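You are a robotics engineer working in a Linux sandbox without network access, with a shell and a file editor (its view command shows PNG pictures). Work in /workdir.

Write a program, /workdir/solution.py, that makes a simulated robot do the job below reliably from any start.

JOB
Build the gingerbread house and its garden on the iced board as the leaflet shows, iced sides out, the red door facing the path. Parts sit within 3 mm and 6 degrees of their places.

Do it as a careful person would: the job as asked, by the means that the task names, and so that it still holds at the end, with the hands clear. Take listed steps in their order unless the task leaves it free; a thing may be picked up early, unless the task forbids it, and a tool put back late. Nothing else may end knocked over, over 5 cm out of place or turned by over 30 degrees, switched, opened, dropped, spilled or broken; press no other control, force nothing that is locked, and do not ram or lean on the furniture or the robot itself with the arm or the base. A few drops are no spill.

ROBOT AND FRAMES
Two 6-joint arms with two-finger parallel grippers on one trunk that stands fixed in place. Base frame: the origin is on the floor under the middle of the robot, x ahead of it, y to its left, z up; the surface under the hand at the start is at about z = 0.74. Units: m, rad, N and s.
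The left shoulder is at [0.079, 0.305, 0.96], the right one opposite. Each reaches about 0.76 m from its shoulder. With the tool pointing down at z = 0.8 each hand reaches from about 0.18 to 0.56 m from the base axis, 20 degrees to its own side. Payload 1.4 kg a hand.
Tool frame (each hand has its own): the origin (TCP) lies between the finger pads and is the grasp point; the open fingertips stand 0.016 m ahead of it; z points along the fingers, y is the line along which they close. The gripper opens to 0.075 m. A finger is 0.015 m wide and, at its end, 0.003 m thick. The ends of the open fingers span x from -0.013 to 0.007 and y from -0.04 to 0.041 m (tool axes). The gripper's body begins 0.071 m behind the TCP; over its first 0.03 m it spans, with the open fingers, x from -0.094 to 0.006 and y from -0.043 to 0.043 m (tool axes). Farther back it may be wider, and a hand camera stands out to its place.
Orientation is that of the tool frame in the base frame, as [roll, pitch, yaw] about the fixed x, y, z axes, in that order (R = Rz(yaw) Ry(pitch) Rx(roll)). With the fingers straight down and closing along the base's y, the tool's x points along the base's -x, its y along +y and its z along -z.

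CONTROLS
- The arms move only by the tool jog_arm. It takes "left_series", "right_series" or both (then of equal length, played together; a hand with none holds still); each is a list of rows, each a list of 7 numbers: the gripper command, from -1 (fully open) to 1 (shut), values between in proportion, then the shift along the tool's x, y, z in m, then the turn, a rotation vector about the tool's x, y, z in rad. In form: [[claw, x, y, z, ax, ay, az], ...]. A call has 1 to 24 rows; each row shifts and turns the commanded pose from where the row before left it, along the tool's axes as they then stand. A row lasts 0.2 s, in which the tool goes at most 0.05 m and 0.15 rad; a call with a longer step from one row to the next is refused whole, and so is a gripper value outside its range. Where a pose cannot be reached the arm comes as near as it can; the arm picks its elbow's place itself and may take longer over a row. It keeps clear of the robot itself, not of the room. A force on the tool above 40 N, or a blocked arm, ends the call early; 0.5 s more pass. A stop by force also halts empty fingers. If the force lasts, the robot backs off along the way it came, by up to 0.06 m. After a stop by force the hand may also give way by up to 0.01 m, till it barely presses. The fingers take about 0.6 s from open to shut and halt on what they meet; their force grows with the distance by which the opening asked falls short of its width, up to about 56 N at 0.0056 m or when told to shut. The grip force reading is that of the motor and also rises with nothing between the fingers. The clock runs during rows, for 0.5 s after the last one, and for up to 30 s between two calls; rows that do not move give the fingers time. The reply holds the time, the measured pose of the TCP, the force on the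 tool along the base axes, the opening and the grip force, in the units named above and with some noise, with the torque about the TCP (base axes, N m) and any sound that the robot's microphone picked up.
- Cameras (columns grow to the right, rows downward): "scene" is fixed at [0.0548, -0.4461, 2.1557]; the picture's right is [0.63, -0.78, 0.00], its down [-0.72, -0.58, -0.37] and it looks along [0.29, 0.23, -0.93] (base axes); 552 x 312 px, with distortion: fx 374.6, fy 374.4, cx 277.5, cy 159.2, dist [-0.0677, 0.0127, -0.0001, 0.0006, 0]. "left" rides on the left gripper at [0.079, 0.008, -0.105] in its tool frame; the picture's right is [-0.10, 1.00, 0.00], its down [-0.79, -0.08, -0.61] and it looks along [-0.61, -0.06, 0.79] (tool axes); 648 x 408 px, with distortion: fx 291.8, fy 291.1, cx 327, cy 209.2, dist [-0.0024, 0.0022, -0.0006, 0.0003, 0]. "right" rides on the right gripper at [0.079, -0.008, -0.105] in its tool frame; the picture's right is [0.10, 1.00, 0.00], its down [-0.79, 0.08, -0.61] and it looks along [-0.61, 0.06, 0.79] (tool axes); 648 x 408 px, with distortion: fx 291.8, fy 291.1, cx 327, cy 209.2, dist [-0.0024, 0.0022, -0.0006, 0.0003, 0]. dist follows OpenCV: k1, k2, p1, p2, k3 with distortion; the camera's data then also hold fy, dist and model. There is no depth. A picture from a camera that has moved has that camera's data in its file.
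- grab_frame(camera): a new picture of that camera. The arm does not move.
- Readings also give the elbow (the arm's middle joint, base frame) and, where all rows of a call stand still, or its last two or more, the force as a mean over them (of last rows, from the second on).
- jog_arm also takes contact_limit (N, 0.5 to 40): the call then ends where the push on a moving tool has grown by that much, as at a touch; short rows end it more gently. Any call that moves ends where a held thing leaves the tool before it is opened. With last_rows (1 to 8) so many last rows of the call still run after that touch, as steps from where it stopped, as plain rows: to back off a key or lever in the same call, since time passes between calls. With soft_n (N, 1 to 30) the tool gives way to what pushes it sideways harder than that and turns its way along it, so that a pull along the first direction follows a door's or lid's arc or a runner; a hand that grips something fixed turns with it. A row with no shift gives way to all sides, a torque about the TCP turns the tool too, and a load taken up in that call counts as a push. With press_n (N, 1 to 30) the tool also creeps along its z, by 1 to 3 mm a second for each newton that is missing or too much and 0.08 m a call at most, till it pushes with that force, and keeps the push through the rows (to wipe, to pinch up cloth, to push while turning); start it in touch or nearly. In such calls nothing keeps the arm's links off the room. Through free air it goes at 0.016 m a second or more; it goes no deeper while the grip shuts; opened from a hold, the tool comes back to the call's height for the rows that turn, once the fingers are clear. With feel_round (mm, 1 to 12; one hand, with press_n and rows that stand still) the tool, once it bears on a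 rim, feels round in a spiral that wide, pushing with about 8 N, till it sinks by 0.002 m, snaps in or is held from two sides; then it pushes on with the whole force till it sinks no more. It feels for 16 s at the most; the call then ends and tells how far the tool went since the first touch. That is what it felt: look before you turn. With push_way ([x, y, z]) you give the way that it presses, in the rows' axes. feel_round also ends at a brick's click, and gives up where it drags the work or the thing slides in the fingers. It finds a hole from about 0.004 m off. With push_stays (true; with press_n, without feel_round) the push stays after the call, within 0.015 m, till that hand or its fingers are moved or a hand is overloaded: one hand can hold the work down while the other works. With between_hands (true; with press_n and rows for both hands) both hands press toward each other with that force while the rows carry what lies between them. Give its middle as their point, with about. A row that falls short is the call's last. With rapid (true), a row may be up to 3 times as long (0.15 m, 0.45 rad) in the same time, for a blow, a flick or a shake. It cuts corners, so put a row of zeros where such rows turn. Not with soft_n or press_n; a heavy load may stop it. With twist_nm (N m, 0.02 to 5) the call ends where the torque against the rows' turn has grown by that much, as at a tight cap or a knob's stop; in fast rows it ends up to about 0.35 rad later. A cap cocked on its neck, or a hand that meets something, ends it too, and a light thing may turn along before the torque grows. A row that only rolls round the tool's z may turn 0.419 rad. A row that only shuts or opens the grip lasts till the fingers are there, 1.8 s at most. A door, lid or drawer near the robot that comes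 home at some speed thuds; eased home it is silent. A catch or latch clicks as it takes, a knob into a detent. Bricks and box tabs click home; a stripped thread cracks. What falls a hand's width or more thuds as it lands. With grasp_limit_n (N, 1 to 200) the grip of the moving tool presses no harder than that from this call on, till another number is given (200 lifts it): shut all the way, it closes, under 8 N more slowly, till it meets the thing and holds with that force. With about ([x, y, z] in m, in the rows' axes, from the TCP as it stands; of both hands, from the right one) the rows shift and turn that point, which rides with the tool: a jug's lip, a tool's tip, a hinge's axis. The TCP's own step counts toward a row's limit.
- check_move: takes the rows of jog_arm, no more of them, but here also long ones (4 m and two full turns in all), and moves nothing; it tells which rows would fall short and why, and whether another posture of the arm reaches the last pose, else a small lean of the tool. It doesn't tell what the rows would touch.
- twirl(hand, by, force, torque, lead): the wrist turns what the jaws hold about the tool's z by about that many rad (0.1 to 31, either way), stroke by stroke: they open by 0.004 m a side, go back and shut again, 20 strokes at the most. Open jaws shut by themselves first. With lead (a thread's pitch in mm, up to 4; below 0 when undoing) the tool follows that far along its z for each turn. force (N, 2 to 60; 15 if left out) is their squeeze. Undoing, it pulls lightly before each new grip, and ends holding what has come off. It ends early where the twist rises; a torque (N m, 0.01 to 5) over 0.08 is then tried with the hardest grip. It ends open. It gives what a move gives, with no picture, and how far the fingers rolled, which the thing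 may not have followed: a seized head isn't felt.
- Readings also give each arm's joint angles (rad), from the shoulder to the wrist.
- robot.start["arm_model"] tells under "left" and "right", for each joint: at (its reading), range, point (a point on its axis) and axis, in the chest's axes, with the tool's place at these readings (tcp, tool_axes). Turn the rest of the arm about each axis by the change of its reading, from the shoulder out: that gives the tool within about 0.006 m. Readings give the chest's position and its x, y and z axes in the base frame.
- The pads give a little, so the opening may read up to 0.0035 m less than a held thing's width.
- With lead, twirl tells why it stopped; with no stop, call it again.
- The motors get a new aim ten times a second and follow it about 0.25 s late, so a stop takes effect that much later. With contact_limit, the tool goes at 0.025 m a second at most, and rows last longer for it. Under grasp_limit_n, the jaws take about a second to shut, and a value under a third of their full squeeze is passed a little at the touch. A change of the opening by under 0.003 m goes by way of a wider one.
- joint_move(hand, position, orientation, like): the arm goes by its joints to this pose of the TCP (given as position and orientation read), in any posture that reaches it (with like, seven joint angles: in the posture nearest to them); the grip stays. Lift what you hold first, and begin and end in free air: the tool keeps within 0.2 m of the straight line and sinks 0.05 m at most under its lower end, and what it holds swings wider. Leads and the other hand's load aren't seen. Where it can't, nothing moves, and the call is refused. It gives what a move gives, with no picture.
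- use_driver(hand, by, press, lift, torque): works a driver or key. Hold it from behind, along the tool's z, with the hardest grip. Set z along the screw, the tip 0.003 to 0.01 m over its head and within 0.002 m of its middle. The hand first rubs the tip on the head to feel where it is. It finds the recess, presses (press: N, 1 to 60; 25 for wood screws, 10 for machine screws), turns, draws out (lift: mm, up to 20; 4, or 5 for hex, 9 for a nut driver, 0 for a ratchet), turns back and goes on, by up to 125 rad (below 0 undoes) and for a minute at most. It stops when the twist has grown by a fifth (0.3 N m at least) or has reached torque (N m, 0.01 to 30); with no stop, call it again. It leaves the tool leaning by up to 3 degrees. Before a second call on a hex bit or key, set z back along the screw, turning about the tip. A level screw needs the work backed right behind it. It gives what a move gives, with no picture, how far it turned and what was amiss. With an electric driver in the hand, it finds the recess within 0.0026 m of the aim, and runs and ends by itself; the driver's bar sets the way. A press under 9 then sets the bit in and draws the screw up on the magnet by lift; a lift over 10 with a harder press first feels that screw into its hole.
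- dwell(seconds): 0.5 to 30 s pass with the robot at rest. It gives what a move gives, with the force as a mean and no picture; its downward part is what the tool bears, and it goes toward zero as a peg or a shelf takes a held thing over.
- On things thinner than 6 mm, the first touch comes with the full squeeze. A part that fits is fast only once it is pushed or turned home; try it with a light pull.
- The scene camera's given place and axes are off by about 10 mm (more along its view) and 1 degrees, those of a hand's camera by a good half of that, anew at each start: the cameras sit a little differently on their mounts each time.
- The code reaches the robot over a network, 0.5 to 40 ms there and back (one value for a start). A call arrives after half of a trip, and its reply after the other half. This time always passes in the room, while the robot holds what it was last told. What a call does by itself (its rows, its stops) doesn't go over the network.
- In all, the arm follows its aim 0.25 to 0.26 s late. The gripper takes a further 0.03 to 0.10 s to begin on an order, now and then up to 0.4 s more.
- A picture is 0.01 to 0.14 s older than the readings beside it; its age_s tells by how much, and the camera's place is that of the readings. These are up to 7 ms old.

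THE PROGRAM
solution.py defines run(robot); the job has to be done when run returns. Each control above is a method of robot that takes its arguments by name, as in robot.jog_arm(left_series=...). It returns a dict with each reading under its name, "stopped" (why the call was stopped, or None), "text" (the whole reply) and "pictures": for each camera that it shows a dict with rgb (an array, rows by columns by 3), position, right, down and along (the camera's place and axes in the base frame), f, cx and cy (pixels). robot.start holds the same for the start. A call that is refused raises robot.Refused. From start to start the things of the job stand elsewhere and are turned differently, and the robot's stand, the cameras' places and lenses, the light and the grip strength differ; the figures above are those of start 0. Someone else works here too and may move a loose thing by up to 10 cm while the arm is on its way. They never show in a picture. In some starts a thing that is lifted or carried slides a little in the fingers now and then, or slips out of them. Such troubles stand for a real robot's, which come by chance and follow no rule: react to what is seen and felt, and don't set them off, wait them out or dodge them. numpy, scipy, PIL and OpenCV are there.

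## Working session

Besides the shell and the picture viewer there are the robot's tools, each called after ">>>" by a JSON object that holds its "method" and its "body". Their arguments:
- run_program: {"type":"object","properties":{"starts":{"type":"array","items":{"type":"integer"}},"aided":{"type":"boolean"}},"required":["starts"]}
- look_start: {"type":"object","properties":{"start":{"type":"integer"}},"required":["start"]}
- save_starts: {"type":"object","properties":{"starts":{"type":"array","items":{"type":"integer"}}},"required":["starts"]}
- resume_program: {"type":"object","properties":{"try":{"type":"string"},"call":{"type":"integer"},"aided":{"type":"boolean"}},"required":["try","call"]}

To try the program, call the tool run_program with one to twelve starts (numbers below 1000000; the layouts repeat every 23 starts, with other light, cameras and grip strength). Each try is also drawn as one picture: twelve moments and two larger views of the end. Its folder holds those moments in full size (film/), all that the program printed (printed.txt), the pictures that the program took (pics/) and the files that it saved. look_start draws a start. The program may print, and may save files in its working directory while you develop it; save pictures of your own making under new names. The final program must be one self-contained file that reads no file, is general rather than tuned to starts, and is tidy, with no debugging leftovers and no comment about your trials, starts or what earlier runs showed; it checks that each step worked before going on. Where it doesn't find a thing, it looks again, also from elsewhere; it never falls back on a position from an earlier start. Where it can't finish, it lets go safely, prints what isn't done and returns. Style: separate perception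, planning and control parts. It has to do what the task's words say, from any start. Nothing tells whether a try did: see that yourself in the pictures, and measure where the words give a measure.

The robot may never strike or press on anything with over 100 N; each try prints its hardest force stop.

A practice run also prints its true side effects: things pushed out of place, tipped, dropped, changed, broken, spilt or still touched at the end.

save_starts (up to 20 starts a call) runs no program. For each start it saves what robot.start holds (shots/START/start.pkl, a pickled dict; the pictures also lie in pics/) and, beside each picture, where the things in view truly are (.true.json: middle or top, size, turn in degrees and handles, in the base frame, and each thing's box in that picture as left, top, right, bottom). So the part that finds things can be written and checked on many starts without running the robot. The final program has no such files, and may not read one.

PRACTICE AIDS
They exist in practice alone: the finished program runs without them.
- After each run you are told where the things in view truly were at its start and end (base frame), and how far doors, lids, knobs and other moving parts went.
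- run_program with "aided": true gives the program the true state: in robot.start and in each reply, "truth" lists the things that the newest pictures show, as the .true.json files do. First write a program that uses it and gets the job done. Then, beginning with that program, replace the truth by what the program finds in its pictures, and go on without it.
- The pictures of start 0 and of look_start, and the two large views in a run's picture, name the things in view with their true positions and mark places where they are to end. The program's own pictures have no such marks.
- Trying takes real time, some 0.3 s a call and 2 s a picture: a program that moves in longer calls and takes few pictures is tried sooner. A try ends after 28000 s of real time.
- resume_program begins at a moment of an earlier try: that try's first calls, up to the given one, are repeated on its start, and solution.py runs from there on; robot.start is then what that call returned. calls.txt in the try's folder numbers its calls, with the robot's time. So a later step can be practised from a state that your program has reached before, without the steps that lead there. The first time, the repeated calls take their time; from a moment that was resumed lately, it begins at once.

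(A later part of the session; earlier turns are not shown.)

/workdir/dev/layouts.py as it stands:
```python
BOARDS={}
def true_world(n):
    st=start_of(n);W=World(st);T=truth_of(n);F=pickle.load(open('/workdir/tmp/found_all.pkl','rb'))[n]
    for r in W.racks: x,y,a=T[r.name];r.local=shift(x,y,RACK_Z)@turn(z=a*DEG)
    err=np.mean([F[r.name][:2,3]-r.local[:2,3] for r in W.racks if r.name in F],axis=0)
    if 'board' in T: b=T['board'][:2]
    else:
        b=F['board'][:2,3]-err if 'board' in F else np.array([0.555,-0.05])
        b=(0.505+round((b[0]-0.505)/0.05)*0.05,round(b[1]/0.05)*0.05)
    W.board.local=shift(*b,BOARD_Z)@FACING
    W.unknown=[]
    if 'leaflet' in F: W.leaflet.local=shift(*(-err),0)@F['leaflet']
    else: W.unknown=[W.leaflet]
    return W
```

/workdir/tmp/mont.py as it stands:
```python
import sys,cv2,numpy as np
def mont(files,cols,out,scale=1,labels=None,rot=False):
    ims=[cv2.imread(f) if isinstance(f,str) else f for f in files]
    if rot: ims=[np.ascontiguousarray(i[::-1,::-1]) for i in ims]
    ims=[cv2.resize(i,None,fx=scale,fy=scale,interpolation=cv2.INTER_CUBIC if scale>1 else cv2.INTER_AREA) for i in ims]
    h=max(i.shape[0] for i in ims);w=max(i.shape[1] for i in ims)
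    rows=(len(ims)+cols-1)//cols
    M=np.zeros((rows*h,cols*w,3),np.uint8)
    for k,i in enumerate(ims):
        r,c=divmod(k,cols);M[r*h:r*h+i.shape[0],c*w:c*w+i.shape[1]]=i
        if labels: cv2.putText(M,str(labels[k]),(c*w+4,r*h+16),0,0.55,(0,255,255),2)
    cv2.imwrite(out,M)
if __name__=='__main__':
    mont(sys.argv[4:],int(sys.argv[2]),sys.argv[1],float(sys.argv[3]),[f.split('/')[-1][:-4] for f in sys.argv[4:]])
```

```bash
cd /workdir; cat src/62_paths.py src/70_motion.py src/50_arm.py
```

```text
class Stuck(Exception):
    """A step did not work out."""


REST = np.array([-0.25, -0.3, 1.5, 1.45, np.pi / 2, -0.25])
HAND_SPOTS = np.array([(0, 0, 0.03, 1), (0.09, 0, -0.11, 1), (-0.09, 0, -0.08, 1)])


def detours(arm, joints):
    """Postures near the given one, from which the hand has more room."""
    tool = arm.frames(joints)[-1]
    inward = (arm.foot - tool)[:3, 3] * (1, 1, 0)
    up, back, inward = np.array([0, 0, 1.0]), -tool[:3, 2], inward / norm(inward)
    steps = [0.04 * up, 0.04 * back, 0.09 * up, 0.09 * back, 0.06 * up + 0.03 * inward,
             0.13 * up + 0.07 * inward, 0.06 * up + 0.1 * inward, 0.07 * (up + back), 0.15 * up]
    postures = arm.solve(shifts(np.array(steps)) @ tool)
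    return list(postures[margin(postures) > -0.05])


def look_out(world, arm, tool, support):
    """A posture over a tool pose, high enough to miss these things even if they were moved."""
    top = max(apply(body.pose, body.shape.corners)[:, 2].max() for body in world.on(support))
    layer = Boxes(shift(0.5, 0, top - 0.2)[None], np.array([(0.6, 1.0, 0.2)]))
    joints = arm.solve(tool)
    postures = np.array([joints] + detours(arm, joints))
    moved = np.linalg.norm(arm.frames(postures)[-1][:, :3, 3] - tool[:3, 3], axis=1)
    merit = (np.minimum(arm.boxes(postures).gap(layer), 0.012) - 0.05 * moved
             + np.minimum(arm.boxes(postures).gap(world.obstacles()), 0.015)
             + 0.1 * np.minimum(margin(postures), 0.05))
    return postures[merit.argmax()]


def joint_line(a, b, step):
    return np.linspace(a, b, int(np.abs(b - a).max() / step) + 2)


def find_path(world, arm, goal):
    """Postures to pass on the way to the goal, with as little time near things as can be; or None."""
    obstacles, ends = world.around(arm), np.array([arm.joints, goal])
    end_gaps, end_points = arm.boxes(ends).gap(obstacles), arm.frames(ends)[-1][:, :3, 3]
    leaving, arriving = ([tuple(posture) for posture in [end] + detours(arm, end)] for end in ends)
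    halfways = [REST, (ends[0] + REST) / 2, (goal + REST) / 2] + [np.r_[end[0], REST[1:5], goal[5]] for end in ends]

    @functools.lru_cache(maxsize=None)
    def risk(a, b):
        line = joint_line(np.array(a), np.array(b), 0.035)
        gaps, tools = arm.boxes(line).gap(obstacles), arm.frames(line)[-1]
        travelled = np.linalg.norm(tools[:, None, :3, 3] - end_points, axis=2)
        if np.any(gaps < np.minimum((end_gaps - 0.3 * np.abs(end_gaps) + 0.05 * travelled).min(axis=1), 0.008)):
            return np.inf
        steps = np.linalg.norm(np.diff(tools[:, :3] @ HAND_SPOTS.T, axis=0), axis=1).max(axis=1)
        danger = np.exp(-np.maximum(gaps, 0) / 0.008) - np.exp(-5)
        return 60 * steps @ (danger[1:] + danger[:-1])

    trails = []
    for first, last, halfway in itertools.product(leaving, arriving, [None] + halfways):
        trail = [first, last] if halfway is None else [first, tuple(halfway), last]
        length = np.abs(np.diff([leaving[0]] + trail + [arriving[0]], axis=0)).max(axis=1)
        trails.append((risk(leaving[0], first) + risk(last, arriving[0]) + np.sum(length + 0.1 * (length > 0)), trail))
    least, best = np.inf, None
    for cost, trail in sorted(trails):
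        if cost + 0.2 >= least:
            break
        for a, b in zip(trail, trail[1:]):
            cost += risk(a, b) if cost < least else 0
        if cost < least:
            least, best = cost, [np.array(posture) for posture in trail + [arriving[0]]]
    return best


def looking_at(arm, point, distances, off_centre):
    """Tool poses from which the hand's camera sees a point past the fingers."""
    draws = np.random.default_rng(0).uniform(-1, 1, (6, 4000))
    azimuth, height, below, aside, roll = (np.array([0, 39, 11, 0, 0])[:, None] + draws[:5] * np.array(
        [180, 31, 0.5 * off_centre, off_centre, 60])[:, None]) * DEG
    distance = np.interp(draws[5], (-1, 1), distances)
    level = frame(rotation=[[0, 0, 1], [1, 0, 0], [0, 1, 0]])
    cameras = (shifts(point) @ turns(2, azimuth) @ turns(1, height) @ level
               @ shifts(np.outer(distance, (0, 0, -1))) @ turns(2, roll) @ turns(0, -below) @ turns(1, aside))
    return cameras @ inverse(arm.camera.local)


def overviews(world, arm, spot, distance, count=3):
    """Easy postures, high over the table, from which the hand sees a spot from different sides."""
    tools = looking_at(arm, spot, (distance, distance + 0.09), 8)
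    postures = arm.solve(tools)
    eyes = (tools @ arm.camera.local)[:, :3, 3]
    rank = (0.3 * np.abs(postures - REST).sum(axis=1) - np.minimum(margin(postures), 0.4)
            + 3 * np.linalg.norm(eyes - spot, axis=1))
    rank[(tools[:, 2, 3] < 0.92) | (margin(postures) < 0.05)] = np.inf
    able = np.flatnonzero(np.isfinite(rank))
    if len(able):
        rank[able[arm.boxes(postures[able]).gap(world.obstacles()) < 0.02]] = np.inf
    chosen = []
    while len(chosen) < count and np.isfinite(rank).any():
        chosen.append(rank.argmin())
        rank[np.linalg.norm(eyes - eyes[chosen[-1]], axis=1) < 0.12] = np.inf
    return list(postures[chosen])


def sharpness(world, arm, piece, reference):
    """What the arm's picture would tell of the piece's pose relative to the reference bodies."""
    edges = Edges(arm.sight.but(bodies=world.bodies()), [piece] + reference, 2)
    spreads = [np.linalg.inv(4 * edges.information(bodies, piece.pose) + np.diag(np.repeat(sigma, 3) ** -2.0))
               for bodies, sigma in (([piece], (0.01, 0.1)), (reference, (0.002, 0.005)))]
    return np.linalg.inv(spreads[0] + spreads[1] * bool(reference))


def viewpoint(world, arm, piece, reference, spots, keep_out, known, avoid):
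    """Postures from which the arm sees where the given spots of a piece are, best first."""
    point = apply(piece.pose, spots.mean(axis=0))
    postures = np.r_[arm.joints[None], arm.solve(looking_at(arm, point, (0.16, 0.36), 22))]
    postures = postures[margin(postures) > 0.1]
    gaps = np.minimum(arm.boxes(postures).gap(world.obstacles()), arm.boxes(postures).gap(keep_out) - 0.01)
    postures = postures[gaps > 0.02]
    eyes = (arm.frames(postures)[-1] @ arm.camera.local)[:, :3, 3]
    effort = 0.1 * np.abs(postures - arm.joints).max(axis=1) + 0.1 / margin(postures)
    effort[np.all(postures == arm.joints, axis=1)] = 0
    for eye in avoid:
        effort += 5 * (np.linalg.norm(eyes - eye, axis=1) < 0.07)
    levers = np.vstack([np.c_[np.eye(3), np.cross(np.eye(3), spot).T] for spot in spots])

    def blur(information):
        return np.sqrt(np.trace(levers @ np.linalg.inv(information) @ levers.T) / len(spots))

    rank, choices = effort + 4 * np.linalg.norm(eyes - point, axis=1), []
    for _ in range(min(36, len(postures))):
        index = rank.argmin()
        with arm.supposed(postures[index]):
            remaining = blur(known + sharpness(world, arm, piece, reference))
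        if remaining < 0.85 * blur(known):
            choices.append((remaining * (1 + 0.4 * effort[index]), index))
        rank += 1.2 * np.exp(-np.sum((eyes - eyes[index]) ** 2, axis=1) / 0.05 ** 2)
    return [postures[index] for _, index in sorted(choices)]


def opening_to_leave(world, arm):
    """The opening at which the fingers are drawn back with the most room to all sides."""
    obstacles = world.around(arm)
    openings = np.minimum(arm.width + np.array([LEEWAY, 0.01, 0.014, 0.018, 0.024, 0.03]), FULL_OPENING)
    tools = arm.tool.pose @ shifts(np.outer(np.linspace(0, STAND_OFF, 6), (0, 0, -1)))
    gaps = [finger_boxes(tools, opening).gap(obstacles, 0.012) for opening in openings]
    return openings[np.argmax(np.min(gaps, axis=1) + 0.3 * np.mean(gaps, axis=1))]


# ============================================================================
# Control: moving soft arms with friction in their joints
# ============================================================================

FRICTION = np.array([0.005, 0.014, 0.009, 0.0095, 0.008, 0.007])  # lag of each joint, rad
HOLDING = 1.6  # the least squeeze, in N, at which the fingers count as holding something
FIRM = 4.4     # and the squeeze that is enough to carry a piece


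def in_rows(start, goals):
    """Poses that lead through the goals in steps short enough for a row."""
    poses = [start]
    for goal in goals:
        step = offset(poses[-1], goal)
        poses += list(between(poses[-1], goal, int(max(norm(step[:3]) / 0.045, norm(step[3:]) / 0.14)) + 1))
    return poses[1:]


class Drive:
    """Moves one arm. Joints lag their command by their friction, which it makes up for."""

    def __init__(self, robot, world, arm):
        self.robot, self.world, self.arm = robot, world, arm
        self.command = arm.read_pose(arm.joints)
        self.grip = float(1 - 2 * min(arm.opening / FULL_OPENING, 1))
        self.droop = np.zeros(6)

    def send(self, postures, grip=None):
        """Command the postures, one a row, and then a row in which only the grip may change."""
        grip = self.grip if grip is None else grip
        poses = in_rows(self.command, self.arm.read_pose(postures))
        poses.append(poses[-1])
        while poses:
            poses = self.play(poses[:24], grip) + poses[24:]

    def play(self, poses, grip):
        """One call; returns the poses that remain if a merely light hold has ended it early."""
        rows = [[self.grip] + offset(a, b).tolist() for a, b in zip([self.command] + poses, poses)]
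        rows[-1][0] = self.grip = grip
        reply = self.robot.jog_arm(**{self.arm.name + "_series": rows})
        for arm in self.world.arms:
            arm.take_reading(reply)
        self.command = self.arm.read_pose(self.arm.joints) if reply["stopped"] else poses[-1]
        if any(arm.held and arm.squeeze < HOLDING for arm in self.world.arms):
            raise Stuck("a piece has slipped out of the fingers")
        if not reply["stopped"]:
            return []
        if "held thing" not in reply["stopped"]:
            raise Stuck("the %s arm was stopped: %s" % (self.arm.name, reply["stopped"]))
        nearest = np.argmin([norm(offset(self.command, pose) * np.repeat((1, 0.2), 3)) for pose in poses])
        return in_rows(self.command, poses[nearest:])

    def regain(self):
        """A stop takes the command back to where the arm is, if the arm was pushed aside."""
        if np.abs(self.lag()).max() > 0.05:
            self.command = self.arm.read_pose(self.arm.joints)

    def lag(self):
        return self.arm.read_joints(self.command) - self.arm.joints - self.droop

    def learn(self, change):
        """After a free move, what lag is not friction is droop; a stretched arm lags for other reasons."""
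        moved = (np.abs(change) > 0.012) & (self.arm.joints[2] > 0.7)
        self.droop += 0.25 * moved * np.clip(self.lag() - FRICTION * np.sign(change), -0.012, 0.012)

    def leg(self, a, b, obstacles):
        """Postures for the rows from a to b: slow near things, and towards both ends."""
        line = joint_line(a, b, 0.02)
        done = np.abs(line - a).max(axis=1)
        pace = np.minimum(np.interp(self.arm.boxes(line).gap(obstacles), (0.005, 0.035), (0.025, 0.09)),
                          0.025 + 0.7 * np.minimum(done, done[-1] - done))
        rows = np.r_[0, np.cumsum(2 * np.diff(done) / (pace[1:] + pace[:-1]))]
        shares = np.interp(np.linspace(0, rows[-1], int(rows[-1]) + 2)[1:], rows, np.linspace(0, 1, len(line)))
        return a + np.outer(shares, b - a) + self.droop + FRICTION * np.clip((b - a) / 0.003, -1, 1)

    def travel(self, path):
        """Go through postures in the free air."""
        obstacles = self.world.around(self.arm)
        legs = [(a, b) for a, b in zip([self.arm.joints] + path, path) if np.abs(b - a).max() > 0.002]
        if legs:
            self.send(np.concatenate([self.leg(a, b, obstacles) for a, b in legs]))
            self.learn(legs[-1][1] - legs[-1][0])

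    def glide(self, *goals, pace=0.012, free=True):
        """Move the true tool straight through poses nearby, by the pace in each row."""
        arm, poses, ways = self.arm, [self.arm.tool.pose], []
        for goal in goals:
            step = offset(poses[-1], goal)
            count = int(max(norm(step[:3]), 0.2 * norm(step[3:])) / pace) + 1
            poses += list(between(poses[-1], goal, count))
            ways += [count] * count
        changes = arm.solve(np.array(poses))
        ways = np.clip(np.diff(changes, axis=0) * np.array(ways)[:, None] / 0.0015, -1, 1)
        backlash = arm.flaws.values[12:] * np.abs(ways) * (np.sign(ways) - arm.slack_side)
        line = arm.joints + self.droop + changes[1:] - changes[0] + backlash + FRICTION * ways
        before = arm.joints
        self.send(np.r_[[arm.joints + self.droop + 0.8 * FRICTION * ways[0]], line])
        if free and len(goals) == 1:
            self.learn(arm.joints - before)

    def settle(self, goal, spots, tolerance, tries=4):
        """Glide until spots on the tool are where the goal puts them; returns by how much they miss."""
        for _ in range(tries):
            if misfit(self.arm.tool.pose, goal, spots) < tolerance:
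                break
            self.glide(goal)
        return misfit(self.arm.tool.pose, goal, spots)

    def jaws(self, width):
        """The jaws shake the joints loose, so the arm is first relieved of what it still lags."""
        self.send([self.arm.joints + 0.5 * self.droop], float(np.clip(1 - 2 * width / FULL_OPENING, -1, 1)))

    def prepare(self, width):
        """The jaws step by whole millimetres from where they stand, so they start from shut."""
        self.jaws(0.0)
        self.jaws(width)

    def pinch(self, width):
        """Biscuits shatter under the full squeeze: ask for just a little less than the width."""
        first = int(round(width / MM - 0.6))
        for aim in range(first, first - 4, -1) if first >= 10 else [first // 2 * 2]:
            self.jaws((aim + 0.4) * MM)
            if self.arm.squeeze > FIRM:
                return True
        return self.arm.squeeze > HOLDING


# ============================================================================
# The arms: kinematics, and where they truly are for what they read
# ============================================================================

SIDES = {"left": 1, "right": -1}
JOINT_LOW = np.array([-2.58, -1.535, 0.035, -1.535, 0.035, -2.059])
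JOINT_HIGH = np.array([3.019, 2.059, 3.054, 1.535, 3.106, 2.059])
UPPER_ARM, FOREARM, FOREARM_BEND = 0.264, np.hypot(0.245, 0.06), np.arctan2(0.06, 0.245)
FULL_OPENING = 0.075
PALM, FINGERS = palm_shape(), [finger_shape(1), finger_shape(-1)]
LINKS = [hidden_box((-35, -40, -35), (35, 40, 299)), hidden_box((-35, -35, 5), (275, 35, 95)),
         hidden_box((-31, -35, -40), (105, 35, 80))]
WAKE = wake_shape()


def link_frames(joints, side):
    """Frames of upper arm, forearm, wrist and tool, from the arm's foot."""
    q = np.moveaxis(np.asarray(joints, float), -1, 0)
    upper = turns(2, -side * q[0]) @ shift(x=0.02) @ turns(1, q[1])
    fore = upper @ shift(z=UPPER_ARM) @ turns(1, q[2] - np.pi / 2)
    wrist = fore @ shift(0.245, 0, 0.06) @ turns(1, q[3])
    tool = (wrist @ shift(x=0.074) @ turns(2, side * (q[4] - np.pi / 2)) @ turns(0, -side * q[5])
            @ (shift(0.1663, 0, -0.044) @ turn(y=np.pi / 2)))
    return upper, fore, wrist, tool


def joint_angles(tools, side):
    """Inverse of link_frames; beyond reach the elbow comes out straight."""
    x, z = tools[..., :3, 0], tools[..., :3, 2]
    wrist = tools[..., :3, 3] - 0.1663 * z - 0.044 * x
    swing = np.arctan2(wrist[..., 1], wrist[..., 0])
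    cos, sin = np.cos(swing), np.sin(swing)
    x, z = ((cos * v[..., 0] + sin * v[..., 1], cos * v[..., 1] - sin * v[..., 0], v[..., 2])
            for v in (x, z))
    pitch, yaw = np.arctan2(-z[2], z[0]), np.arcsin(np.clip(z[1], -1, 1))
    cos, sin = np.cos(pitch), np.sin(pitch)
    out = np.hypot(wrist[..., 0], wrist[..., 1]) - 0.02 - 0.074 * cos
    up = wrist[..., 2] + 0.074 * sin
    bend = np.arccos(np.clip((out ** 2 + up ** 2 - UPPER_ARM ** 2 - FOREARM ** 2)
                             / (2 * UPPER_ARM * FOREARM), -1, 1))
    shoulder = np.arctan2(out, up) - np.arctan2(FOREARM * np.sin(bend),
                                                UPPER_ARM + FOREARM * np.cos(bend))
    elbow = bend + FOREARM_BEND
    roll = np.arctan2(x[1] * np.cos(yaw) - (cos * x[0] - sin * x[2]) * np.sin(yaw),
                      -sin * x[0] - cos * x[2])
    return np.stack([-side * swing, shoulder, elbow, pitch - shoulder - elbow + np.pi / 2,
                     np.pi / 2 + side * yaw, -side * roll], axis=-1)


def margin(joints):
    """How far the joints are from their limits and from singular postures, in rad."""
    limits = np.minimum(joints - JOINT_LOW, JOINT_HIGH - joints).min(axis=-1)
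    straight = 0.7 * (joints[..., 2] - FOREARM_BEND - 0.25)
    return np.minimum(np.minimum(limits, straight), 1.3 - np.abs(joints[..., 4] - np.pi / 2))


def finger_frames(opening):
    return [shifts(np.multiply.outer(0.5 * opening, (0, side, 0))) for side in (1, -1)]


def finger_boxes(tools, opening):
    return Boxes.join([finger.boxes.at(tools @ local) for finger, local in zip(FINGERS, finger_frames(opening))])


def hand_boxes(tools, opening):
    return Boxes.join([PALM.boxes.at(tools), finger_boxes(tools, opening)])


def read_tool(reading, name):
    rotation = Rotation.from_euler("xyz", reading[name + "_orientation"]).as_matrix()
    return frame(reading[name + "_position"], rotation)


def read_camera(picture):
    axes = np.array([picture["right"], picture["down"], picture["along"]], float).T
    return frame(picture["position"], orthonormal(axes))


class Flaws:
    """An arm's errors: the place of its foot, its joints' zeros and their backlash."""

    SIGMA = np.r_[[0.006] * 3, [0.02] * 3, 0.01, 0.025, 0.03, 0.04, 0.04, 0.04, [0.002] * 6]

    def __init__(self):
        self.values = np.r_[np.zeros(12), 0.002, np.zeros(5)]

    def move(self, step):
        self.values = self.values + step


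class Arm:
    """One arm's readings, and the estimate of its true tool and camera."""

    BACKLASH = 0.003

    def __init__(self, name, start, belief):
        self.name, self.side, self.belief = name, SIDES[name], belief
        self.foot = shift(0.06, 0.3 * self.side, 0.96)
        read = read_tool(start, name)
        self.mount = inverse(read) @ read_camera(start["pictures"][name])
        self.joints = self.read_joints(read)
        self.slack_side = np.zeros(6)
        self.flaws = Flaws()
        self.tool = Body(name + " hand", PALM, local=read)
        self.camera = Body(name + " camera", parent=self.tool, local=self.mount)
        self.fingers = [Body(name + " finger", shape, self.tool) for shape in FINGERS]
        self.links = [Body(name + " link", shape) for shape in LINKS]
        self.sight = View(start["pictures"][name], self.camera, [])
        self.held = None
        belief.doubt(self.flaws, Flaws.SIGMA)
        belief.doubt(self.camera, (0.003, 0.003, 0.005, 0.007, 0.007, 0.007))
        belief.doubt(self.tool, np.zeros(6))
        self.follow(read, memory=0.0)
        self.take_reading(start)

    def read_joints(self, read):
        return joint_angles(inverse(self.foot) @ read, self.side)

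    def read_pose(self, joints):
        return self.foot @ link_frames(joints, self.side)[-1]

    def frames(self, joints, flaws=None):
        """True frames of the links at these joint readings."""
        flaws = self.flaws.values if flaws is None else flaws
        foot = self.foot @ nudge(flaws[:6])
        true = joints + flaws[6:12] - flaws[12:] * self.slack_side
        return [foot @ link for link in link_frames(true, self.side)]

    def solve(self, tools):
        """Joint readings at which the tool is truly at these poses."""
        flaws = self.flaws.values
        true = joint_angles(inverse(self.foot @ nudge(flaws[:6])) @ tools, self.side)
        beyond = true[..., 2:3] <= FOREARM_BEND
        return np.where(beyond, true, true - flaws[6:12] + flaws[12:] * self.slack_side)

    def sensitivity(self):
        """The modelled tool pose, and how it changes with each flaw."""
        pose = self.frames(self.joints)[-1]
        others = [self.frames(self.joints, self.flaws.values + 1e-5 * e)[-1] for e in np.eye(18)]
        return pose, np.array([offset(pose, other) for other in others]).T / 1e-5

    def follow(self, read, memory=None):
        """Carry the estimate of the true tool over to a new reading."""
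        joints = self.read_joints(read)
        change = joints - self.joints
        if memory is None:
            if np.abs(change).max() < 1e-5:
                return
            memory = np.exp(-np.abs(change).max() / 0.3)
        old_pose, old = self.sensitivity()
        self.joints = joints
        self.slack_side = np.clip(self.slack_side + change / self.BACKLASH, -1, 1)
        pose, new = self.sensitivity()
        self.tool.local = pose @ nudge(memory * offset(old_pose, self.tool.local))
        by_joint = new[:, 6:12] * np.minimum(0.5 * np.abs(change), 0.0012)
        noise = by_joint @ by_joint.T + np.diag(
            (1 - memory ** 2) * np.repeat((0.001, 0.003), 3) ** 2 + np.repeat((1e-4, 4e-4), 3) ** 2)
        self.belief.predict(self.tool, [self.flaws, self.tool],
                            np.c_[new - memory * old, memory * np.eye(6)], noise)

    def take_reading(self, reading):
        self.follow(read_tool(reading, self.name))
        self.opening = reading[self.name + "_grip_width"]
        self.squeeze = reading[self.name + "_finger_force"]
        for finger, local in zip(self.fingers, finger_frames(self.opening)):
            finger.local = local

    def take_picture(self, picture):
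        self.follow(read_camera(picture) @ inverse(self.mount))

    def bodies(self):
        for link, pose in zip(self.links, self.frames(self.joints)):
            link.local = pose
        return [self.tool] + self.fingers + self.links

    @contextlib.contextmanager
    def supposed(self, joints):
        """For a while, the arm counts as standing at these joint readings."""
        before = self.joints, self.tool.local
        self.joints, self.tool.local = joints, self.frames(joints)[-1]
        try:
            yield
        finally:
            self.joints, self.tool.local = before

    def link_boxes(self, joints):
        return Boxes.join([link.boxes.at(pose) for link, pose in zip(LINKS, self.frames(joints))])

    def boxes(self, joints=None, opening=None, load=True):
        """The room that the arm and its load take at these joint readings."""
        joints = self.joints if joints is None else joints
        tools = self.frames(joints)[-1]
        parts = [self.link_boxes(joints), hand_boxes(tools, self.opening if opening is None else opening)]
        if load and self.held:
            parts.append(self.held.shape.boxes.at(tools @ self.held.local))
        return Boxes.join(parts)
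```

```bash
cd /workdir; cat src/30_kit.py src/10_geometry.py
```

```text
# ============================================================================
# The kit: its pieces, their places in the racks and on the board
# ============================================================================
# A piece stands in its x-z plane with its iced side towards -y. The board's and
# the racks' frames lie in the middle of their tops, x to the right, y away.

THICK = 6.7
STRIPE = 9.19
TENON = 11.3
APEX = 107.8
SWEET = (2.37, 2.2)
BOARD_Z, RACK_Z = 0.765, 0.758


def slab(shape, x0, z0, x1, z1, lean=0.0):
    shape.block((x0, -THICK / 2, z0), (x1, THICK / 2, z1), lean * DEG)


def gable_shape(door):
    def on_slope(run, rise):
        return (run + rise) * 0.5 ** 0.5, APEX + (rise - run) * 0.5 ** 0.5

    shape = Shape()
    shape.panel(mirrored([
        (25, -TENON), (25, 0), (57.8, 0), (57.8, APEX - 57.8), (47.1, APEX - 47.1), (47.1, 28.8),
        (37.5, 28.8), (37.5, APEX - 37.5), on_slope(37.15, 0), on_slope(37.15, 6), on_slope(35.9, 11.5),
        on_slope(25.3, 11.5), on_slope(24.05, 6), on_slope(24.05, 0), (0, APEX)]))
    shape.pipe([(-31.4, 69.3), (0, 100.5), (31.4, 69.3)], 1.6, 1.6)
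    if door:
        doorway = np.r_[[(13, 3.5)], arc(0, 29.9, 13, None, 0, 180, 9), [(-13, 3.5)]]
        shape.ice(doorway, "red")
        shape.pipe(doorway, 2.1, 1.6)
        shape.pipe(arc(0, 68.35, 9.05, None, 0, 359.9, 13), 3.2, 1.9, "green")
        for k, paint in enumerate(("red", "green", "yellow", "red")):
            for side in (-1, 1):
                shape.sweet(side * 23.5, 10 + 11.9 * k, paint, *SWEET)
        shape.sweet(7.05, 19.3, "yellow", 2, 2.2)
    else:
        shape.ice(arc(0, 48.05, 16.1, count=18), "pane")
        for line in (arc(0, 48.05, 16.1, None, 0, 359.9, 19),
                     [(-16.1, 48.05), (16.1, 48.05)], [(0, 31.95), (0, 64.15)]):
            shape.pipe(line, 2.1, 1.6)
        for k in range(-2, 3):
            shape.sweet(12.1 * k, 13.7, "icing", *SWEET)
    slab(shape, -57.8, 0, 57.8, 28.8)
    slab(shape, -37.5, 28.8, 37.5, APEX - 37.5)
    peak = APEX * 0.5 ** 0.5
    slab(shape, -peak, peak - 53, 53 - peak, peak, 45)
    slab(shape, 24 - peak, peak, 37.2 - peak, peak + 11.5, 45)
    slab(shape, peak - 37.2, peak, peak - 24, peak + 11.5, -45)
    slab(shape, -57.8, 28.8, -47.1, 60)
    slab(shape, 47.1, 28.8, 57.8, 60)
    slab(shape, -25, -TENON, 25, 0)
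    return shape.finish()


def wall_shape():
    shape = Shape()
    shape.panel(mirrored([(35.6, 0), (35.6, 31.5), (44.9, 31.5), (44.9, 0), (55.9, 0), (55.9, 58)]))
    for x in (-16.15, 16.15):
        shape.ice(rectangle(x - 8.9, 18.2, x + 8.9, 37.8), "pane")
        for k in (-1, 0, 1):
            shape.pipe([(x + 8.9 * k, 17.5), (x + 8.9 * k, 38.5)], 2.1, 1.6)
            shape.pipe([(x - 9.6, 28 + 9.8 * k), (x + 9.6, 28 + 9.8 * k)], 2.1, 1.6)
    slab(shape, -55.9, 0, 55.9, 58)
    return shape.finish()


def roof_shape():
    shape = Shape()
    shape.panel(rectangle(-62, 0, 62, 88), [rectangle(35.2 * k, 49.2, 45.3 * k, 65.6) for k in (-1, 1)])
    for z, paint, count in ((79.7, "green", 6), (62.55, "red", 3), (44.5, "yellow", 6),
                            (29.6, "green", 6), (15.2, "red", 6)):
        for x in 19.16 * (np.arange(count) - (count - 1) / 2):
            shape.pipe(arc(x, z, 9.85, 10.0, 180, 360, 7), 1.6, 1.6)
            shape.sweet(x, z - 2.2, paint, *SWEET)
    slab(shape, -62, 0, 62, 88)
    return shape.finish()


def tree_shape(crown, paint, sweets, sweet_paints):
    shape = Shape()
    height = crown[-1][1]
    shape.panel(mirrored([(8, -TENON), (8, 0)] + crown[:-1] + [(1.45, height)]))
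    shape.ice(inset(mirrored(crown[:-1] + [(0, height + 2.4)]), 1.6), paint)
    for (x, z), sweet_paint in zip(sweets, itertools.cycle(sweet_paints)):
        shape.sweet(x, z, sweet_paint, *SWEET)
    for (wide, low), (_, high) in zip(crown[::2], crown[1::2]):
        slab(shape, -wide, low, wide, (low + high) / 2)
        slab(shape, -0.7 * wide, (low + high) / 2, 0.7 * wide, high)
    slab(shape, -8, -TENON, 8, 0)
    return shape.finish()


def fence_shape():
    shape = Shape()
    shape.panel(mirrored([(18, -TENON), (18, 0), (30, 0), (30, 24.6), (22.5, 32.35),
                          (15, 24.6), (7.5, 32.35), (0, 24.6)]))
    for z in (8.7, 19.8):
        shape.pipe([(-27.2, z), (27.2, z)], 1.6, 1.6)
    for k in (-3, -1, 1, 3):
        shape.pipe([(7.55 * k, 3.7), (7.55 * k, 28.5)], 2.1, 1.6)
    slab(shape, -30, 0, 30, 32.4)
    slab(shape, -18, -TENON, 18, 0)
    return shape.finish()


def cane_shape():
    shape = Shape()
    angle = np.r_[0, np.linspace(0, np.pi, 9), np.pi]
    sides = np.c_[np.cos(angle), 0 * angle, -np.sin(angle)]
    hubs = np.c_[np.full(11, 10.06), np.zeros(11), np.r_[-12, np.full(9, 52.1), 50.2]]
    shape.candy(hubs - 10.06 * sides, sides, 3.85, 16.3)
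    shape.block((-3.9, -3.9, -12), (3.9, 3.9, 50))
    shape.block((-3.9, -3.9, 50), (24, 3.9, 66))
    return shape.finish()


def stick_shape():
    shape = Shape()
    shape.candy(np.array([(-60, 0, 0), (60, 0, 0)]), [(0, 0, -1)] * 2, 5.4, 17.2)
    shape.block((-60, -5.4, -5.4), (60, 5.4, 5.4))
    return shape.finish()


def socket(kind, x, y):
    """Outline of the hole that a piece stands in."""
    if kind == "cane":
        return arc(x, y, 4.2, count=14)
    half = {"gable": 25.8, "wall": 56.5, "roof": 62.6, "tree": 8.5, "fence": 18.6}[kind.split()[-1]]
    return rectangle(x - half, y - 3.85, x + half, y + 3.85)


def board_shape():
    shape = Shape()
    shape.box((-137, -122, -25), (137, 122, -13), "slate")
    shape.loft([lying(rectangle(i - 125, i - 110, 125 - i, 110 - i), z)
                for i, z in ((0, -13), (0, -1.55), (1.55, 0))], "snow")
    shape.block((-125, -110, -13), (125, 110, 0))
    for place in leaflet_steps():
        if place.kind not in ("wall", "roof", "stick"):
            shape.face([lying(socket(place.kind, *place.pose[:2, 3] / MM), 0.05)], "hole")
    for k in range(6):
        shape.face([lying(arc(3 * (-1) ** k, -21 - 15.57 * k, 5.8, count=14), 0.4)], "button")
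    return shape.finish()


def rack_shape(name):
    shape, half_length = Shape(), 145 if name == "panel rack" else 120
    shape.box((-half_length, -75, -18), (half_length, 75, 0), "wood")
    for kind, seat in RACKS[name]:
        if kind != "stick":
            shape.face([lying(socket(kind, *seat[:2, 3] / MM), 0.05)], "slot")
    for x in (-40, 40) if name == "garden rack" else ():
        for near, far, top in ((40.9, 45.9, 13), (45.9, 58.9, 8.2), (58.9, 63.9, 13)):
            shape.box((x - 4, near, 0), (x + 4, far, top), "wood")
    return shape.finish()


def leaflet_shape():
    shape = Shape()
    shape.box((-200, -1, 0), (200, 1, 286), "snow", solid=False)
    shape.block((-210, -5, 0), (210, 40, 296))
    return shape.finish()


def at(x, y, z=0.0, yaw=0.0):
    return shift(x * MM, y * MM, z * MM) @ turn(z=yaw * DEG)


def roof_place(side):
    return at(0, 35.55, APEX, 90 * side) @ turn(x=-45 * DEG) @ at(0, -THICK / 2, -88)


SHAPES = {
    "door gable": gable_shape(True), "window gable": gable_shape(False),
    "wall": wall_shape(), "roof": roof_shape(), "stick": stick_shape(),
    "cane": cane_shape(), "fence": fence_shape(),
    "tall tree": tree_shape(
        [(26.4, 0), (10.3, 29.1), (20.1, 29.1), (6, 54.1), (13.2, 54.1), (0, 78.4)], "green",
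        [(0, 60.5), (5.8, 40.8), (-6.7, 36), (0, 23.5), (10.6, 11.6), (-11.9, 9.5)], ("yellow", "red")),
    "small tree": tree_shape(
        [(20.7, 0), (8.3, 21.4), (15.9, 21.4), (4.9, 40), (10.4, 40), (0, 57.8)], "icing",
        [(0, 45.3), (4.7, 30.9), (-5.4, 27.3), (0, 18.2), (8.5, 9.3), (-9.7, 7.5)], ("blue",))}

JOINTS = {kind: np.array(spots) * MM for kind, spots in {  # where a piece meets the others
    "door gable": [(-25, 0, -TENON), (25, 0, -TENON)], "window gable": [(-25, 0, -TENON), (25, 0, -TENON)],
    "wall": [(-40, 0, 15), (40, 0, 15)], "roof": [(-40, 0, 57), (40, 0, 57)],
    "stick": [(-50, 0, 0), (50, 0, 0)], "cane": [(0, 0, -12)], "fence": [(-18, 0, -TENON), (18, 0, -TENON)],
    "tall tree": [(-8, 0, -TENON), (8, 0, -TENON)], "small tree": [(-8, 0, -TENON), (8, 0, -TENON)]}.items()}

RACKS = {
    "panel rack": [
        ("door gable", at(-71.4, 54.2, 0.5)), ("window gable", at(71.4, 54.2, 0.5)),
        ("roof", at(-71.4, 0, -11.5)), ("roof", at(71.4, 0, -11.5)),
        ("wall", at(-71.4, -54.2, -12)), ("wall", at(71.4, -54.2, -12))],
    "garden rack": [
        ("tall tree", at(-77.5, 2.3)), ("small tree", at(-3.5, 2.3)),
        ("fence", at(-79.8, -51.8, 0.5)), ("fence", at(-1.4, -51.8, 0.5)),
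        ("cane", at(52.7, -52, -1.3) @ turn(y=0.05)), ("cane", at(62.7, 2, -1.3) @ turn(y=0.05)),
        ("stick", at(0, 52.4, 13.6))]}


class Place:
    """Where a piece goes on the board or in a rack, and the straight way by which it gets there."""

    def __init__(self, support, name, kind, pose, way=(0, 0, 1), depth=TENON, mouth=None):
        self.support, self.name, self.kind, self.pose = support, name, kind, pose
        self.way = np.array(way) / norm(way)
        self.depth = depth * MM  # this far back along its way, the piece is clear of all
        self.mouth = (mouth or depth) * MM  # and from here on it is guided
        self.drop = 0.006 if kind == "stick" else 0.0  # a groove leaves no room for the fingers
        self.loose = kind in ("roof", "stick")  # these are not centred by what they rest on
        self.piece = None

    def poses(self):
        """All poses, alike to look at, in which the piece may be let go."""
        pose = shifts(self.way * self.drop) @ self.pose
        if self.kind != "stick":
            return pose[None]
        return np.array([pose @ turn(z=flip) @ turn(x=roll * DEG)
                         for flip in (0, np.pi) for roll in range(0, 360, 15)])

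    def miss(self, piece):
        """From where the middle of a piece belongs to where it is, in the support's axes."""
        return apply(inverse(self.support.pose), piece.middle) - apply(self.pose, piece.shape.middle)

    def holds(self, piece, tolerance=0.003):
        pose = inverse(self.support.pose) @ piece.pose
        turned = norm(offset(self.pose, pose)[3:])
        if self.kind == "stick":
            turned = np.arccos(min(abs(self.pose[:3, 0] @ pose[:3, 0]), 1))
        return piece.name == self.kind and norm(self.miss(piece)) < tolerance and turned < tolerance * 35

    def bears(self, piece):
        """Whether the piece is down in this place, if not quite true."""
        return self.holds(piece, 0.007) and self.miss(piece) @ self.way < 0.0025


def leaflet_steps(board=None):
    return [Place(board, *step) for step in (
        ("back gable", "window gable", at(0, 75.8, 0, 180)),
        ("front gable", "door gable", at(0, -4.7)),
        ("left wall", "wall", at(-42.25, 35.55, 0, -90), (0, 0, 1), 71, 29.5),
        ("right wall", "wall", at(42.25, 35.55, 0, 90), (0, 0, 1), 71, 29.5),
        ("left roof", "roof", roof_place(-1), (-1, 0, 1)),
        ("right roof", "roof", roof_place(1), (1, 0, 1)),
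        ("ridge", "stick", at(0, 35.55, 115.4, 90), (0, 0, 1), 2),
        ("left cane", "cane", at(-34.25, -54.05, -1, 180)),
        ("right cane", "cane", at(34.25, -54.05, -1)),
        ("left tree", "tall tree", at(-88.6, -45)),
        ("right tree", "small tree", at(88.6, -45)),
        ("left fence", "fence", at(-58.25, -92.3)),
        ("right fence", "fence", at(58.25, -92.3)))]


def finger_shape(side):
    """A finger in the tool's axes; the inside of its tip lies at y = 0."""
    shape = Shape()
    z = np.array([-44.6, -32.9, -15.1, 13.8])
    front, back = np.full(4, 8.5), np.array([-65.2, -48.4, -33.1, -5.2])
    inner, outer = (z[-1] - z) * 0.057, np.array([20.3, 15.6, 7.9, 2.4])
    a, b, c, d = (np.c_[x, side * y, z] for x, y in
                  ((front, inner), (front, outer), (back, outer), (back, inner)))
    faces = [np.r_[b, a[::-1]], np.r_[a, d[::-1]], [a[-1], b[-1], c[-1], d[-1]]]
    faces += [[p[i], p[i + 1], q[i + 1], q[i]] for p, q in ((c, b), (d, c)) for i in range(3)]
    for face in faces:
        shape.face([np.array(face)[::side]], "metal")

    def span(x0, x1, y0, y1, z0, z1):
        return (x0, min(side * y0, side * y1), z0), (x1, max(side * y0, side * y1), z1)

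    shape.box(*span(-92, 9.5, 1, 26.5, -70, -43.7), "hidden")
    shape.box(*span(-92, 9.5, -33.5, 27.5, -77.5, -69), "hidden", solid=False)
    shape.block(*span(-6, 8.5, 0, 5, 2, 15.5))
    shape.block(*span(-17, 8.5, 1, 8.5, -14, 2))
    shape.block(*span(-32, 8.5, 2, 14, -28, -14))
    shape.block(*span(-48, 8.5, 2, 20, -44, -28))
    shape.block(*span(-15, -1, 0.5, 8, -35, 6.5), 44 * DEG)
    shape.block(*span(-11, 5, 2, 20, -85, -35), 48 * DEG)
    return shape.finish()


def palm_shape():
    """The gripper's body, its motor and its camera."""
    shape = Shape()
    shape.box((-94, -48, -101), (7, 48, -75), "hidden")
    shape.box((-75, -31, -205), (-13, 31, -101), "hidden")
    shape.box((-13, -14, -135), (68, 14, -105), "hidden")
    shape.box((68, -22, -132), (100, 22, -98), "hidden")
    return shape.finish()


def wake_shape():
    """The room behind a hand: for its wrist however bent, and for drawing back."""
    shape = Shape()
    shape.box((-119, -75, -300), (31, 75, -130), "hidden")
    shape.block((-94, -48, -130), (7, 48, -101))
    shape.block((31, -24, -192), (104, 24, -96))
    return shape.finish()


def hidden_box(low, high):
    shape = Shape()
    shape.box(low, high, "hidden")
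    return shape.finish()
import collections
import contextlib
import copy
import functools
import itertools
import types

import cv2
import numpy as np
from scipy.spatial.transform import Rotation

# ============================================================================
# Geometry
# ============================================================================

MM = 1e-3
DEG = np.pi / 180
TABLE_Z = 0.74


def rot(vector):
    """Rotation matrix of a rotation vector."""
    return cv2.Rodrigues(np.asarray(vector, float))[0]


def rot_vector(matrix):
    return Rotation.from_matrix(matrix).as_rotvec()


def frame(position=(0, 0, 0), rotation=None):
    pose = np.eye(4)
    pose[:3, 3] = position
    if rotation is not None:
        pose[:3, :3] = rotation
    return pose


def shift(x=0.0, y=0.0, z=0.0):
    return frame((x, y, z))


def turn(x=0.0, y=0.0, z=0.0):
    return frame(rotation=rot((x, y, z)))


def shifts(vectors):
    """A stack of poses that only shift."""
    poses = np.tile(np.eye(4), np.shape(vectors)[:-1] + (1, 1))
    poses[..., :3, 3] = vectors
    return poses


def turns(axis, angles):
    """A stack of poses that only turn, about axis 0, 1 or 2."""
    poses = np.tile(np.eye(4), np.shape(angles) + (1, 1))
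    i, j = (axis + 1) % 3, (axis + 2) % 3
    poses[..., i, i] = poses[..., j, j] = np.cos(angles)
    poses[..., j, i] = np.sin(angles)
    poses[..., i, j] = -poses[..., j, i]
    return poses


def inverse(pose):
    return np.linalg.inv(pose)


def apply(pose, points):
    return np.asarray(points) @ pose[:3, :3].T + pose[:3, 3]


def nudge(step):
    """Pose of a six-vector: shift, then rotation vector."""
    return frame(step[:3], rot(step[3:]))


def nudges(steps):
    poses = shifts(steps[:, :3])
    poses[:, :3, :3] = Rotation.from_rotvec(steps[:, 3:]).as_matrix()
    return poses


def offset(a, b):
    """Six-vector that leads from pose a to pose b, in the axes of a."""
    step = inverse(a) @ b
    return np.r_[step[:3, 3], rot_vector(step[:3, :3])]


def between(a, b, count):
    """Poses in even steps from a to b, without a itself."""
    step = offset(a, b)
    return np.array([a @ nudge(step * k / count) for k in range(1, count + 1)])


def orthonormal(matrix):
    u, _, vt = np.linalg.svd(matrix)
    return u @ vt


def heading(pose):
    return np.arctan2(pose[1, 0], pose[0, 0])


def norm(vector):
    return float(np.linalg.norm(vector))


def misfit(pose, other, spots):
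    """How far apart two poses put the same spots, at the most."""
    return np.linalg.norm(apply(pose, spots) - apply(other, spots), axis=-1).max()


class Boxes:
    """Oriented boxes; leading axes of the poses stand for alternatives."""

    def __init__(self, poses, halves):
        self.poses, self.halves = poses, halves

    def at(self, poses):
        return Boxes(np.asarray(poses)[..., None, :, :] @ self.poses, self.halves)

    @staticmethod
    def join(parts):
        return Boxes(np.concatenate([part.poses for part in parts], axis=-3),
                     np.concatenate([part.halves for part in parts]))

    def gap(self, fixed, horizon=0.04):
        """For each alternative, a lower bound on its distance from the fixed boxes."""
        poses = self.poses.reshape(-1, len(self.halves), 4, 4)
        into = inverse(fixed.poses)
        gaps = np.full(len(poses), horizon)
        for first in range(0, len(poses), 200):
            part = poses[first:first + 200]
            centres = (part[..., 3] @ into[:, :3].reshape(-1, 4).T).reshape(part.shape[:2] + (-1, 3))
            outside = np.maximum(np.abs(centres) - fixed.halves, 0)
            reach = (np.linalg.norm(self.halves, axis=1) + horizon)[:, None]
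            case, own, other = np.nonzero(np.einsum("...i,...i", outside, outside) < reach ** 2)
            np.minimum.at(gaps, first + case, separation(
                centres[case, own, other], into[other, :3, :3] @ part[case, own, :3, :3],
                self.halves[own], fixed.halves[other], horizon))
        return gaps.reshape(self.poses.shape[:-3])


def separation(centres, axes, halves, fixed_halves, horizon):
    """Widest gap along any separating axis, between boxes and boxes at the origin."""
    sizes = np.abs(axes)
    gaps = np.maximum(
        np.abs(centres) - fixed_halves - np.einsum("nij,nj->ni", sizes, halves),
        np.abs(np.einsum("nij,ni->nj", axes, centres)) - halves
        - np.einsum("nij,ni->nj", sizes, fixed_halves)).max(axis=1, initial=-1)
    near = gaps < horizon
    axes = axes[near]
    ways = np.cross(np.eye(3)[None, :, None], axes.transpose(0, 2, 1)[:, None]).reshape(-1, 9, 3)
    ways /= np.maximum(np.linalg.norm(ways, axis=2, keepdims=True), 1e-9)
    skew = (np.abs(ways @ centres[near, :, None]) - np.abs(ways) @ fixed_halves[near, :, None]
            - np.abs(ways @ axes) @ halves[near, :, None])
    skew[np.abs(ways).sum(axis=2) < 0.5] = -1
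    gaps[near] = np.maximum(gaps[near], skew[..., 0].max(axis=1, initial=-1))
    return gaps
```

```bash
cd /workdir; cat dev/sub.py; cat tmp/k8.py; cat dev/lib.py | head -60; cat dev/moves.py
```

```text
def sub(f,a,b):
    import glob
    f=glob.glob('/workdir/src/%s*'%f)[0] if f[0].isdigit() else f
    s=open(f).read();assert s.count(a)==1,(f,a[:60],s.count(a));open(f,'w').write(s.replace(a,b))
exec(open('/workdir/dev/lib.py').read());exec(open('/workdir/dev/layouts.py').read())
PL=None;thin=sys.argv[1]=='thin'
for n in map(int,sys.argv[2:]):
    W=true_world(n)
    if PL is None:
        PL=Planner(W)
        if thin: PL.grasps={k:g[g.widths<0.012] for k,g in PL.grasps.items()}
    PL.world=W;line=[];t=time.time()
    for pl in W.places:
        P=[p for p in W.pieces if p.name==pl.kind and p.parent is not W.board]
        R=min((PL.route(p,pl,[(a,PL.takes(a,p)) for a in W.arms]) for p in P),key=lambda r:r.cost);p=R.piece
        line.append('%4.1f:%-7s'%(R.cost,''.join(a.name[0].upper() if g.widths>0.012 else a.name[0] for a,g in R.holds)));p.parent=W.board;p.local=pl.pose
    print('%2d'%n,W.board.pose[:2,3],*[l[:9] for l in line],'%.0fs'%(time.time()-t),flush=True)
import glob as _g,pickle,json,time,sys
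import os
if os.path.exists("/workdir/tmp/a.png"): os.remove("/workdir/tmp/a.png")
for _f in sorted(_g.glob('/workdir/src/*.py')): exec(compile(open(_f).read(),_f,'exec'))
np.set_printoptions(precision=3,suppress=True,linewidth=170)
sys.path.insert(0,'/workdir/tmp')
from mont import mont
def overlay(e,s=2):
    v=e.view;I=cv2.resize(np.clip(v.photo,0,255).astype(np.uint8)[:,:,::-1],None,fx=s,fy=s,interpolation=cv2.INTER_CUBIC)
    for p,o in zip(e.pixels,e.found() if len(e.pixels) else []):
        q=(p+.5)*s*e.shrink-.5
        cv2.circle(I,(int(q[0]*8),int(q[1]*8)),int(3*s),(0,255,0) if o else (255,0,255),-1,cv2.LINE_AA,3)
    return np.ascontiguousarray(I[::-1,::-1]) if v.size[0]>600 else I
def synth(v,learn=True):
    I=np.clip(Drawing(v,1).paint(v.photo,learn),0,255).astype(np.uint8)[:,:,::-1]
    return np.ascontiguousarray(I[::-1,::-1] if v.size[0]>600 else I)
def start_of(n): return pickle.load(open(f'/workdir/shots/{n}/start.pkl','rb'))
def truth_of(n):
    T={}
    for f in _g.glob(f'/workdir/shots/{n}/pics/*.true.json'):
        for t in json.load(open(f))['things']:
            for k,m in (('iced house board','board'),('wall panel rack','panel rack'),('garden piece rack','garden rack')):
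                if t['name']==k: T[m]=(t['centre'][0],t['centre'][1],t['yaw'])
    return T
"""moves.py RUN [c0 c1] : each change in the true pose of a thing on the board, relative to the board (mm, board axes)"""
import sys,pickle,zlib,glob,numpy as np
L=pickle.loads(zlib.decompress(open(sorted(glob.glob('/workdir/runs/%s*'%sys.argv[1]))[0]+'/log.pkl','rb').read()))
b=next(t for n,kw,k in L['log'] for t in k.get('truth') or [] if 'board' in t['name'])['centre']
c0,c1=(int(sys.argv[2]),int(sys.argv[3])) if len(sys.argv)>3 else (0,9999)
NOM={'Gb':('window',0,75.8,49.5),'Gf':('door',0,-4.7,49.5),'Wl':('side wall',-42.25,35.55,29.5),'Wr':('side wall',42.25,35.55,29.5),'Rl':('roof',-34.3,35.55,80),'Rr':('roof',34.3,35.55,80),'St':('pepper',0,35.55,115.4),
 'Cl':('cane',-44.3,-54,27),'Cr':('cane',44.3,-54,27),'Tl':('tall',-88.6,-45,34),'Tr':('small',88.6,-45,24),'Fl':('fence',-58.25,-92.3,11),'Fr':('fence',58.25,-92.3,11)}
last={}
for i,(n,kw,k) in enumerate(L['log']):
    c=i+1+L['call0'];out=[]
    for key,(name,x,y,z) in NOM.items():
        for t in k.get('truth') or []:
            if name in t['name'] and 'rack' not in t['name']:
                p=np.array(t['centre']);d=np.array([b[1]-p[1],p[0]-b[0],p[2]-0.765])*1e3-(x,y,z)
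                if np.linalg.norm(d)<12:
                    v=np.r_[d,t['tilt']]
                    if key not in last or np.abs(v-last[key]).max()>0.9: out.append('%s(%.0f %.0f %.0f t%d)'%(key,*v));last[key]=v
    if out and c0<=c<=c1: print(c,' '.join(out),end=' | ')
print()
```

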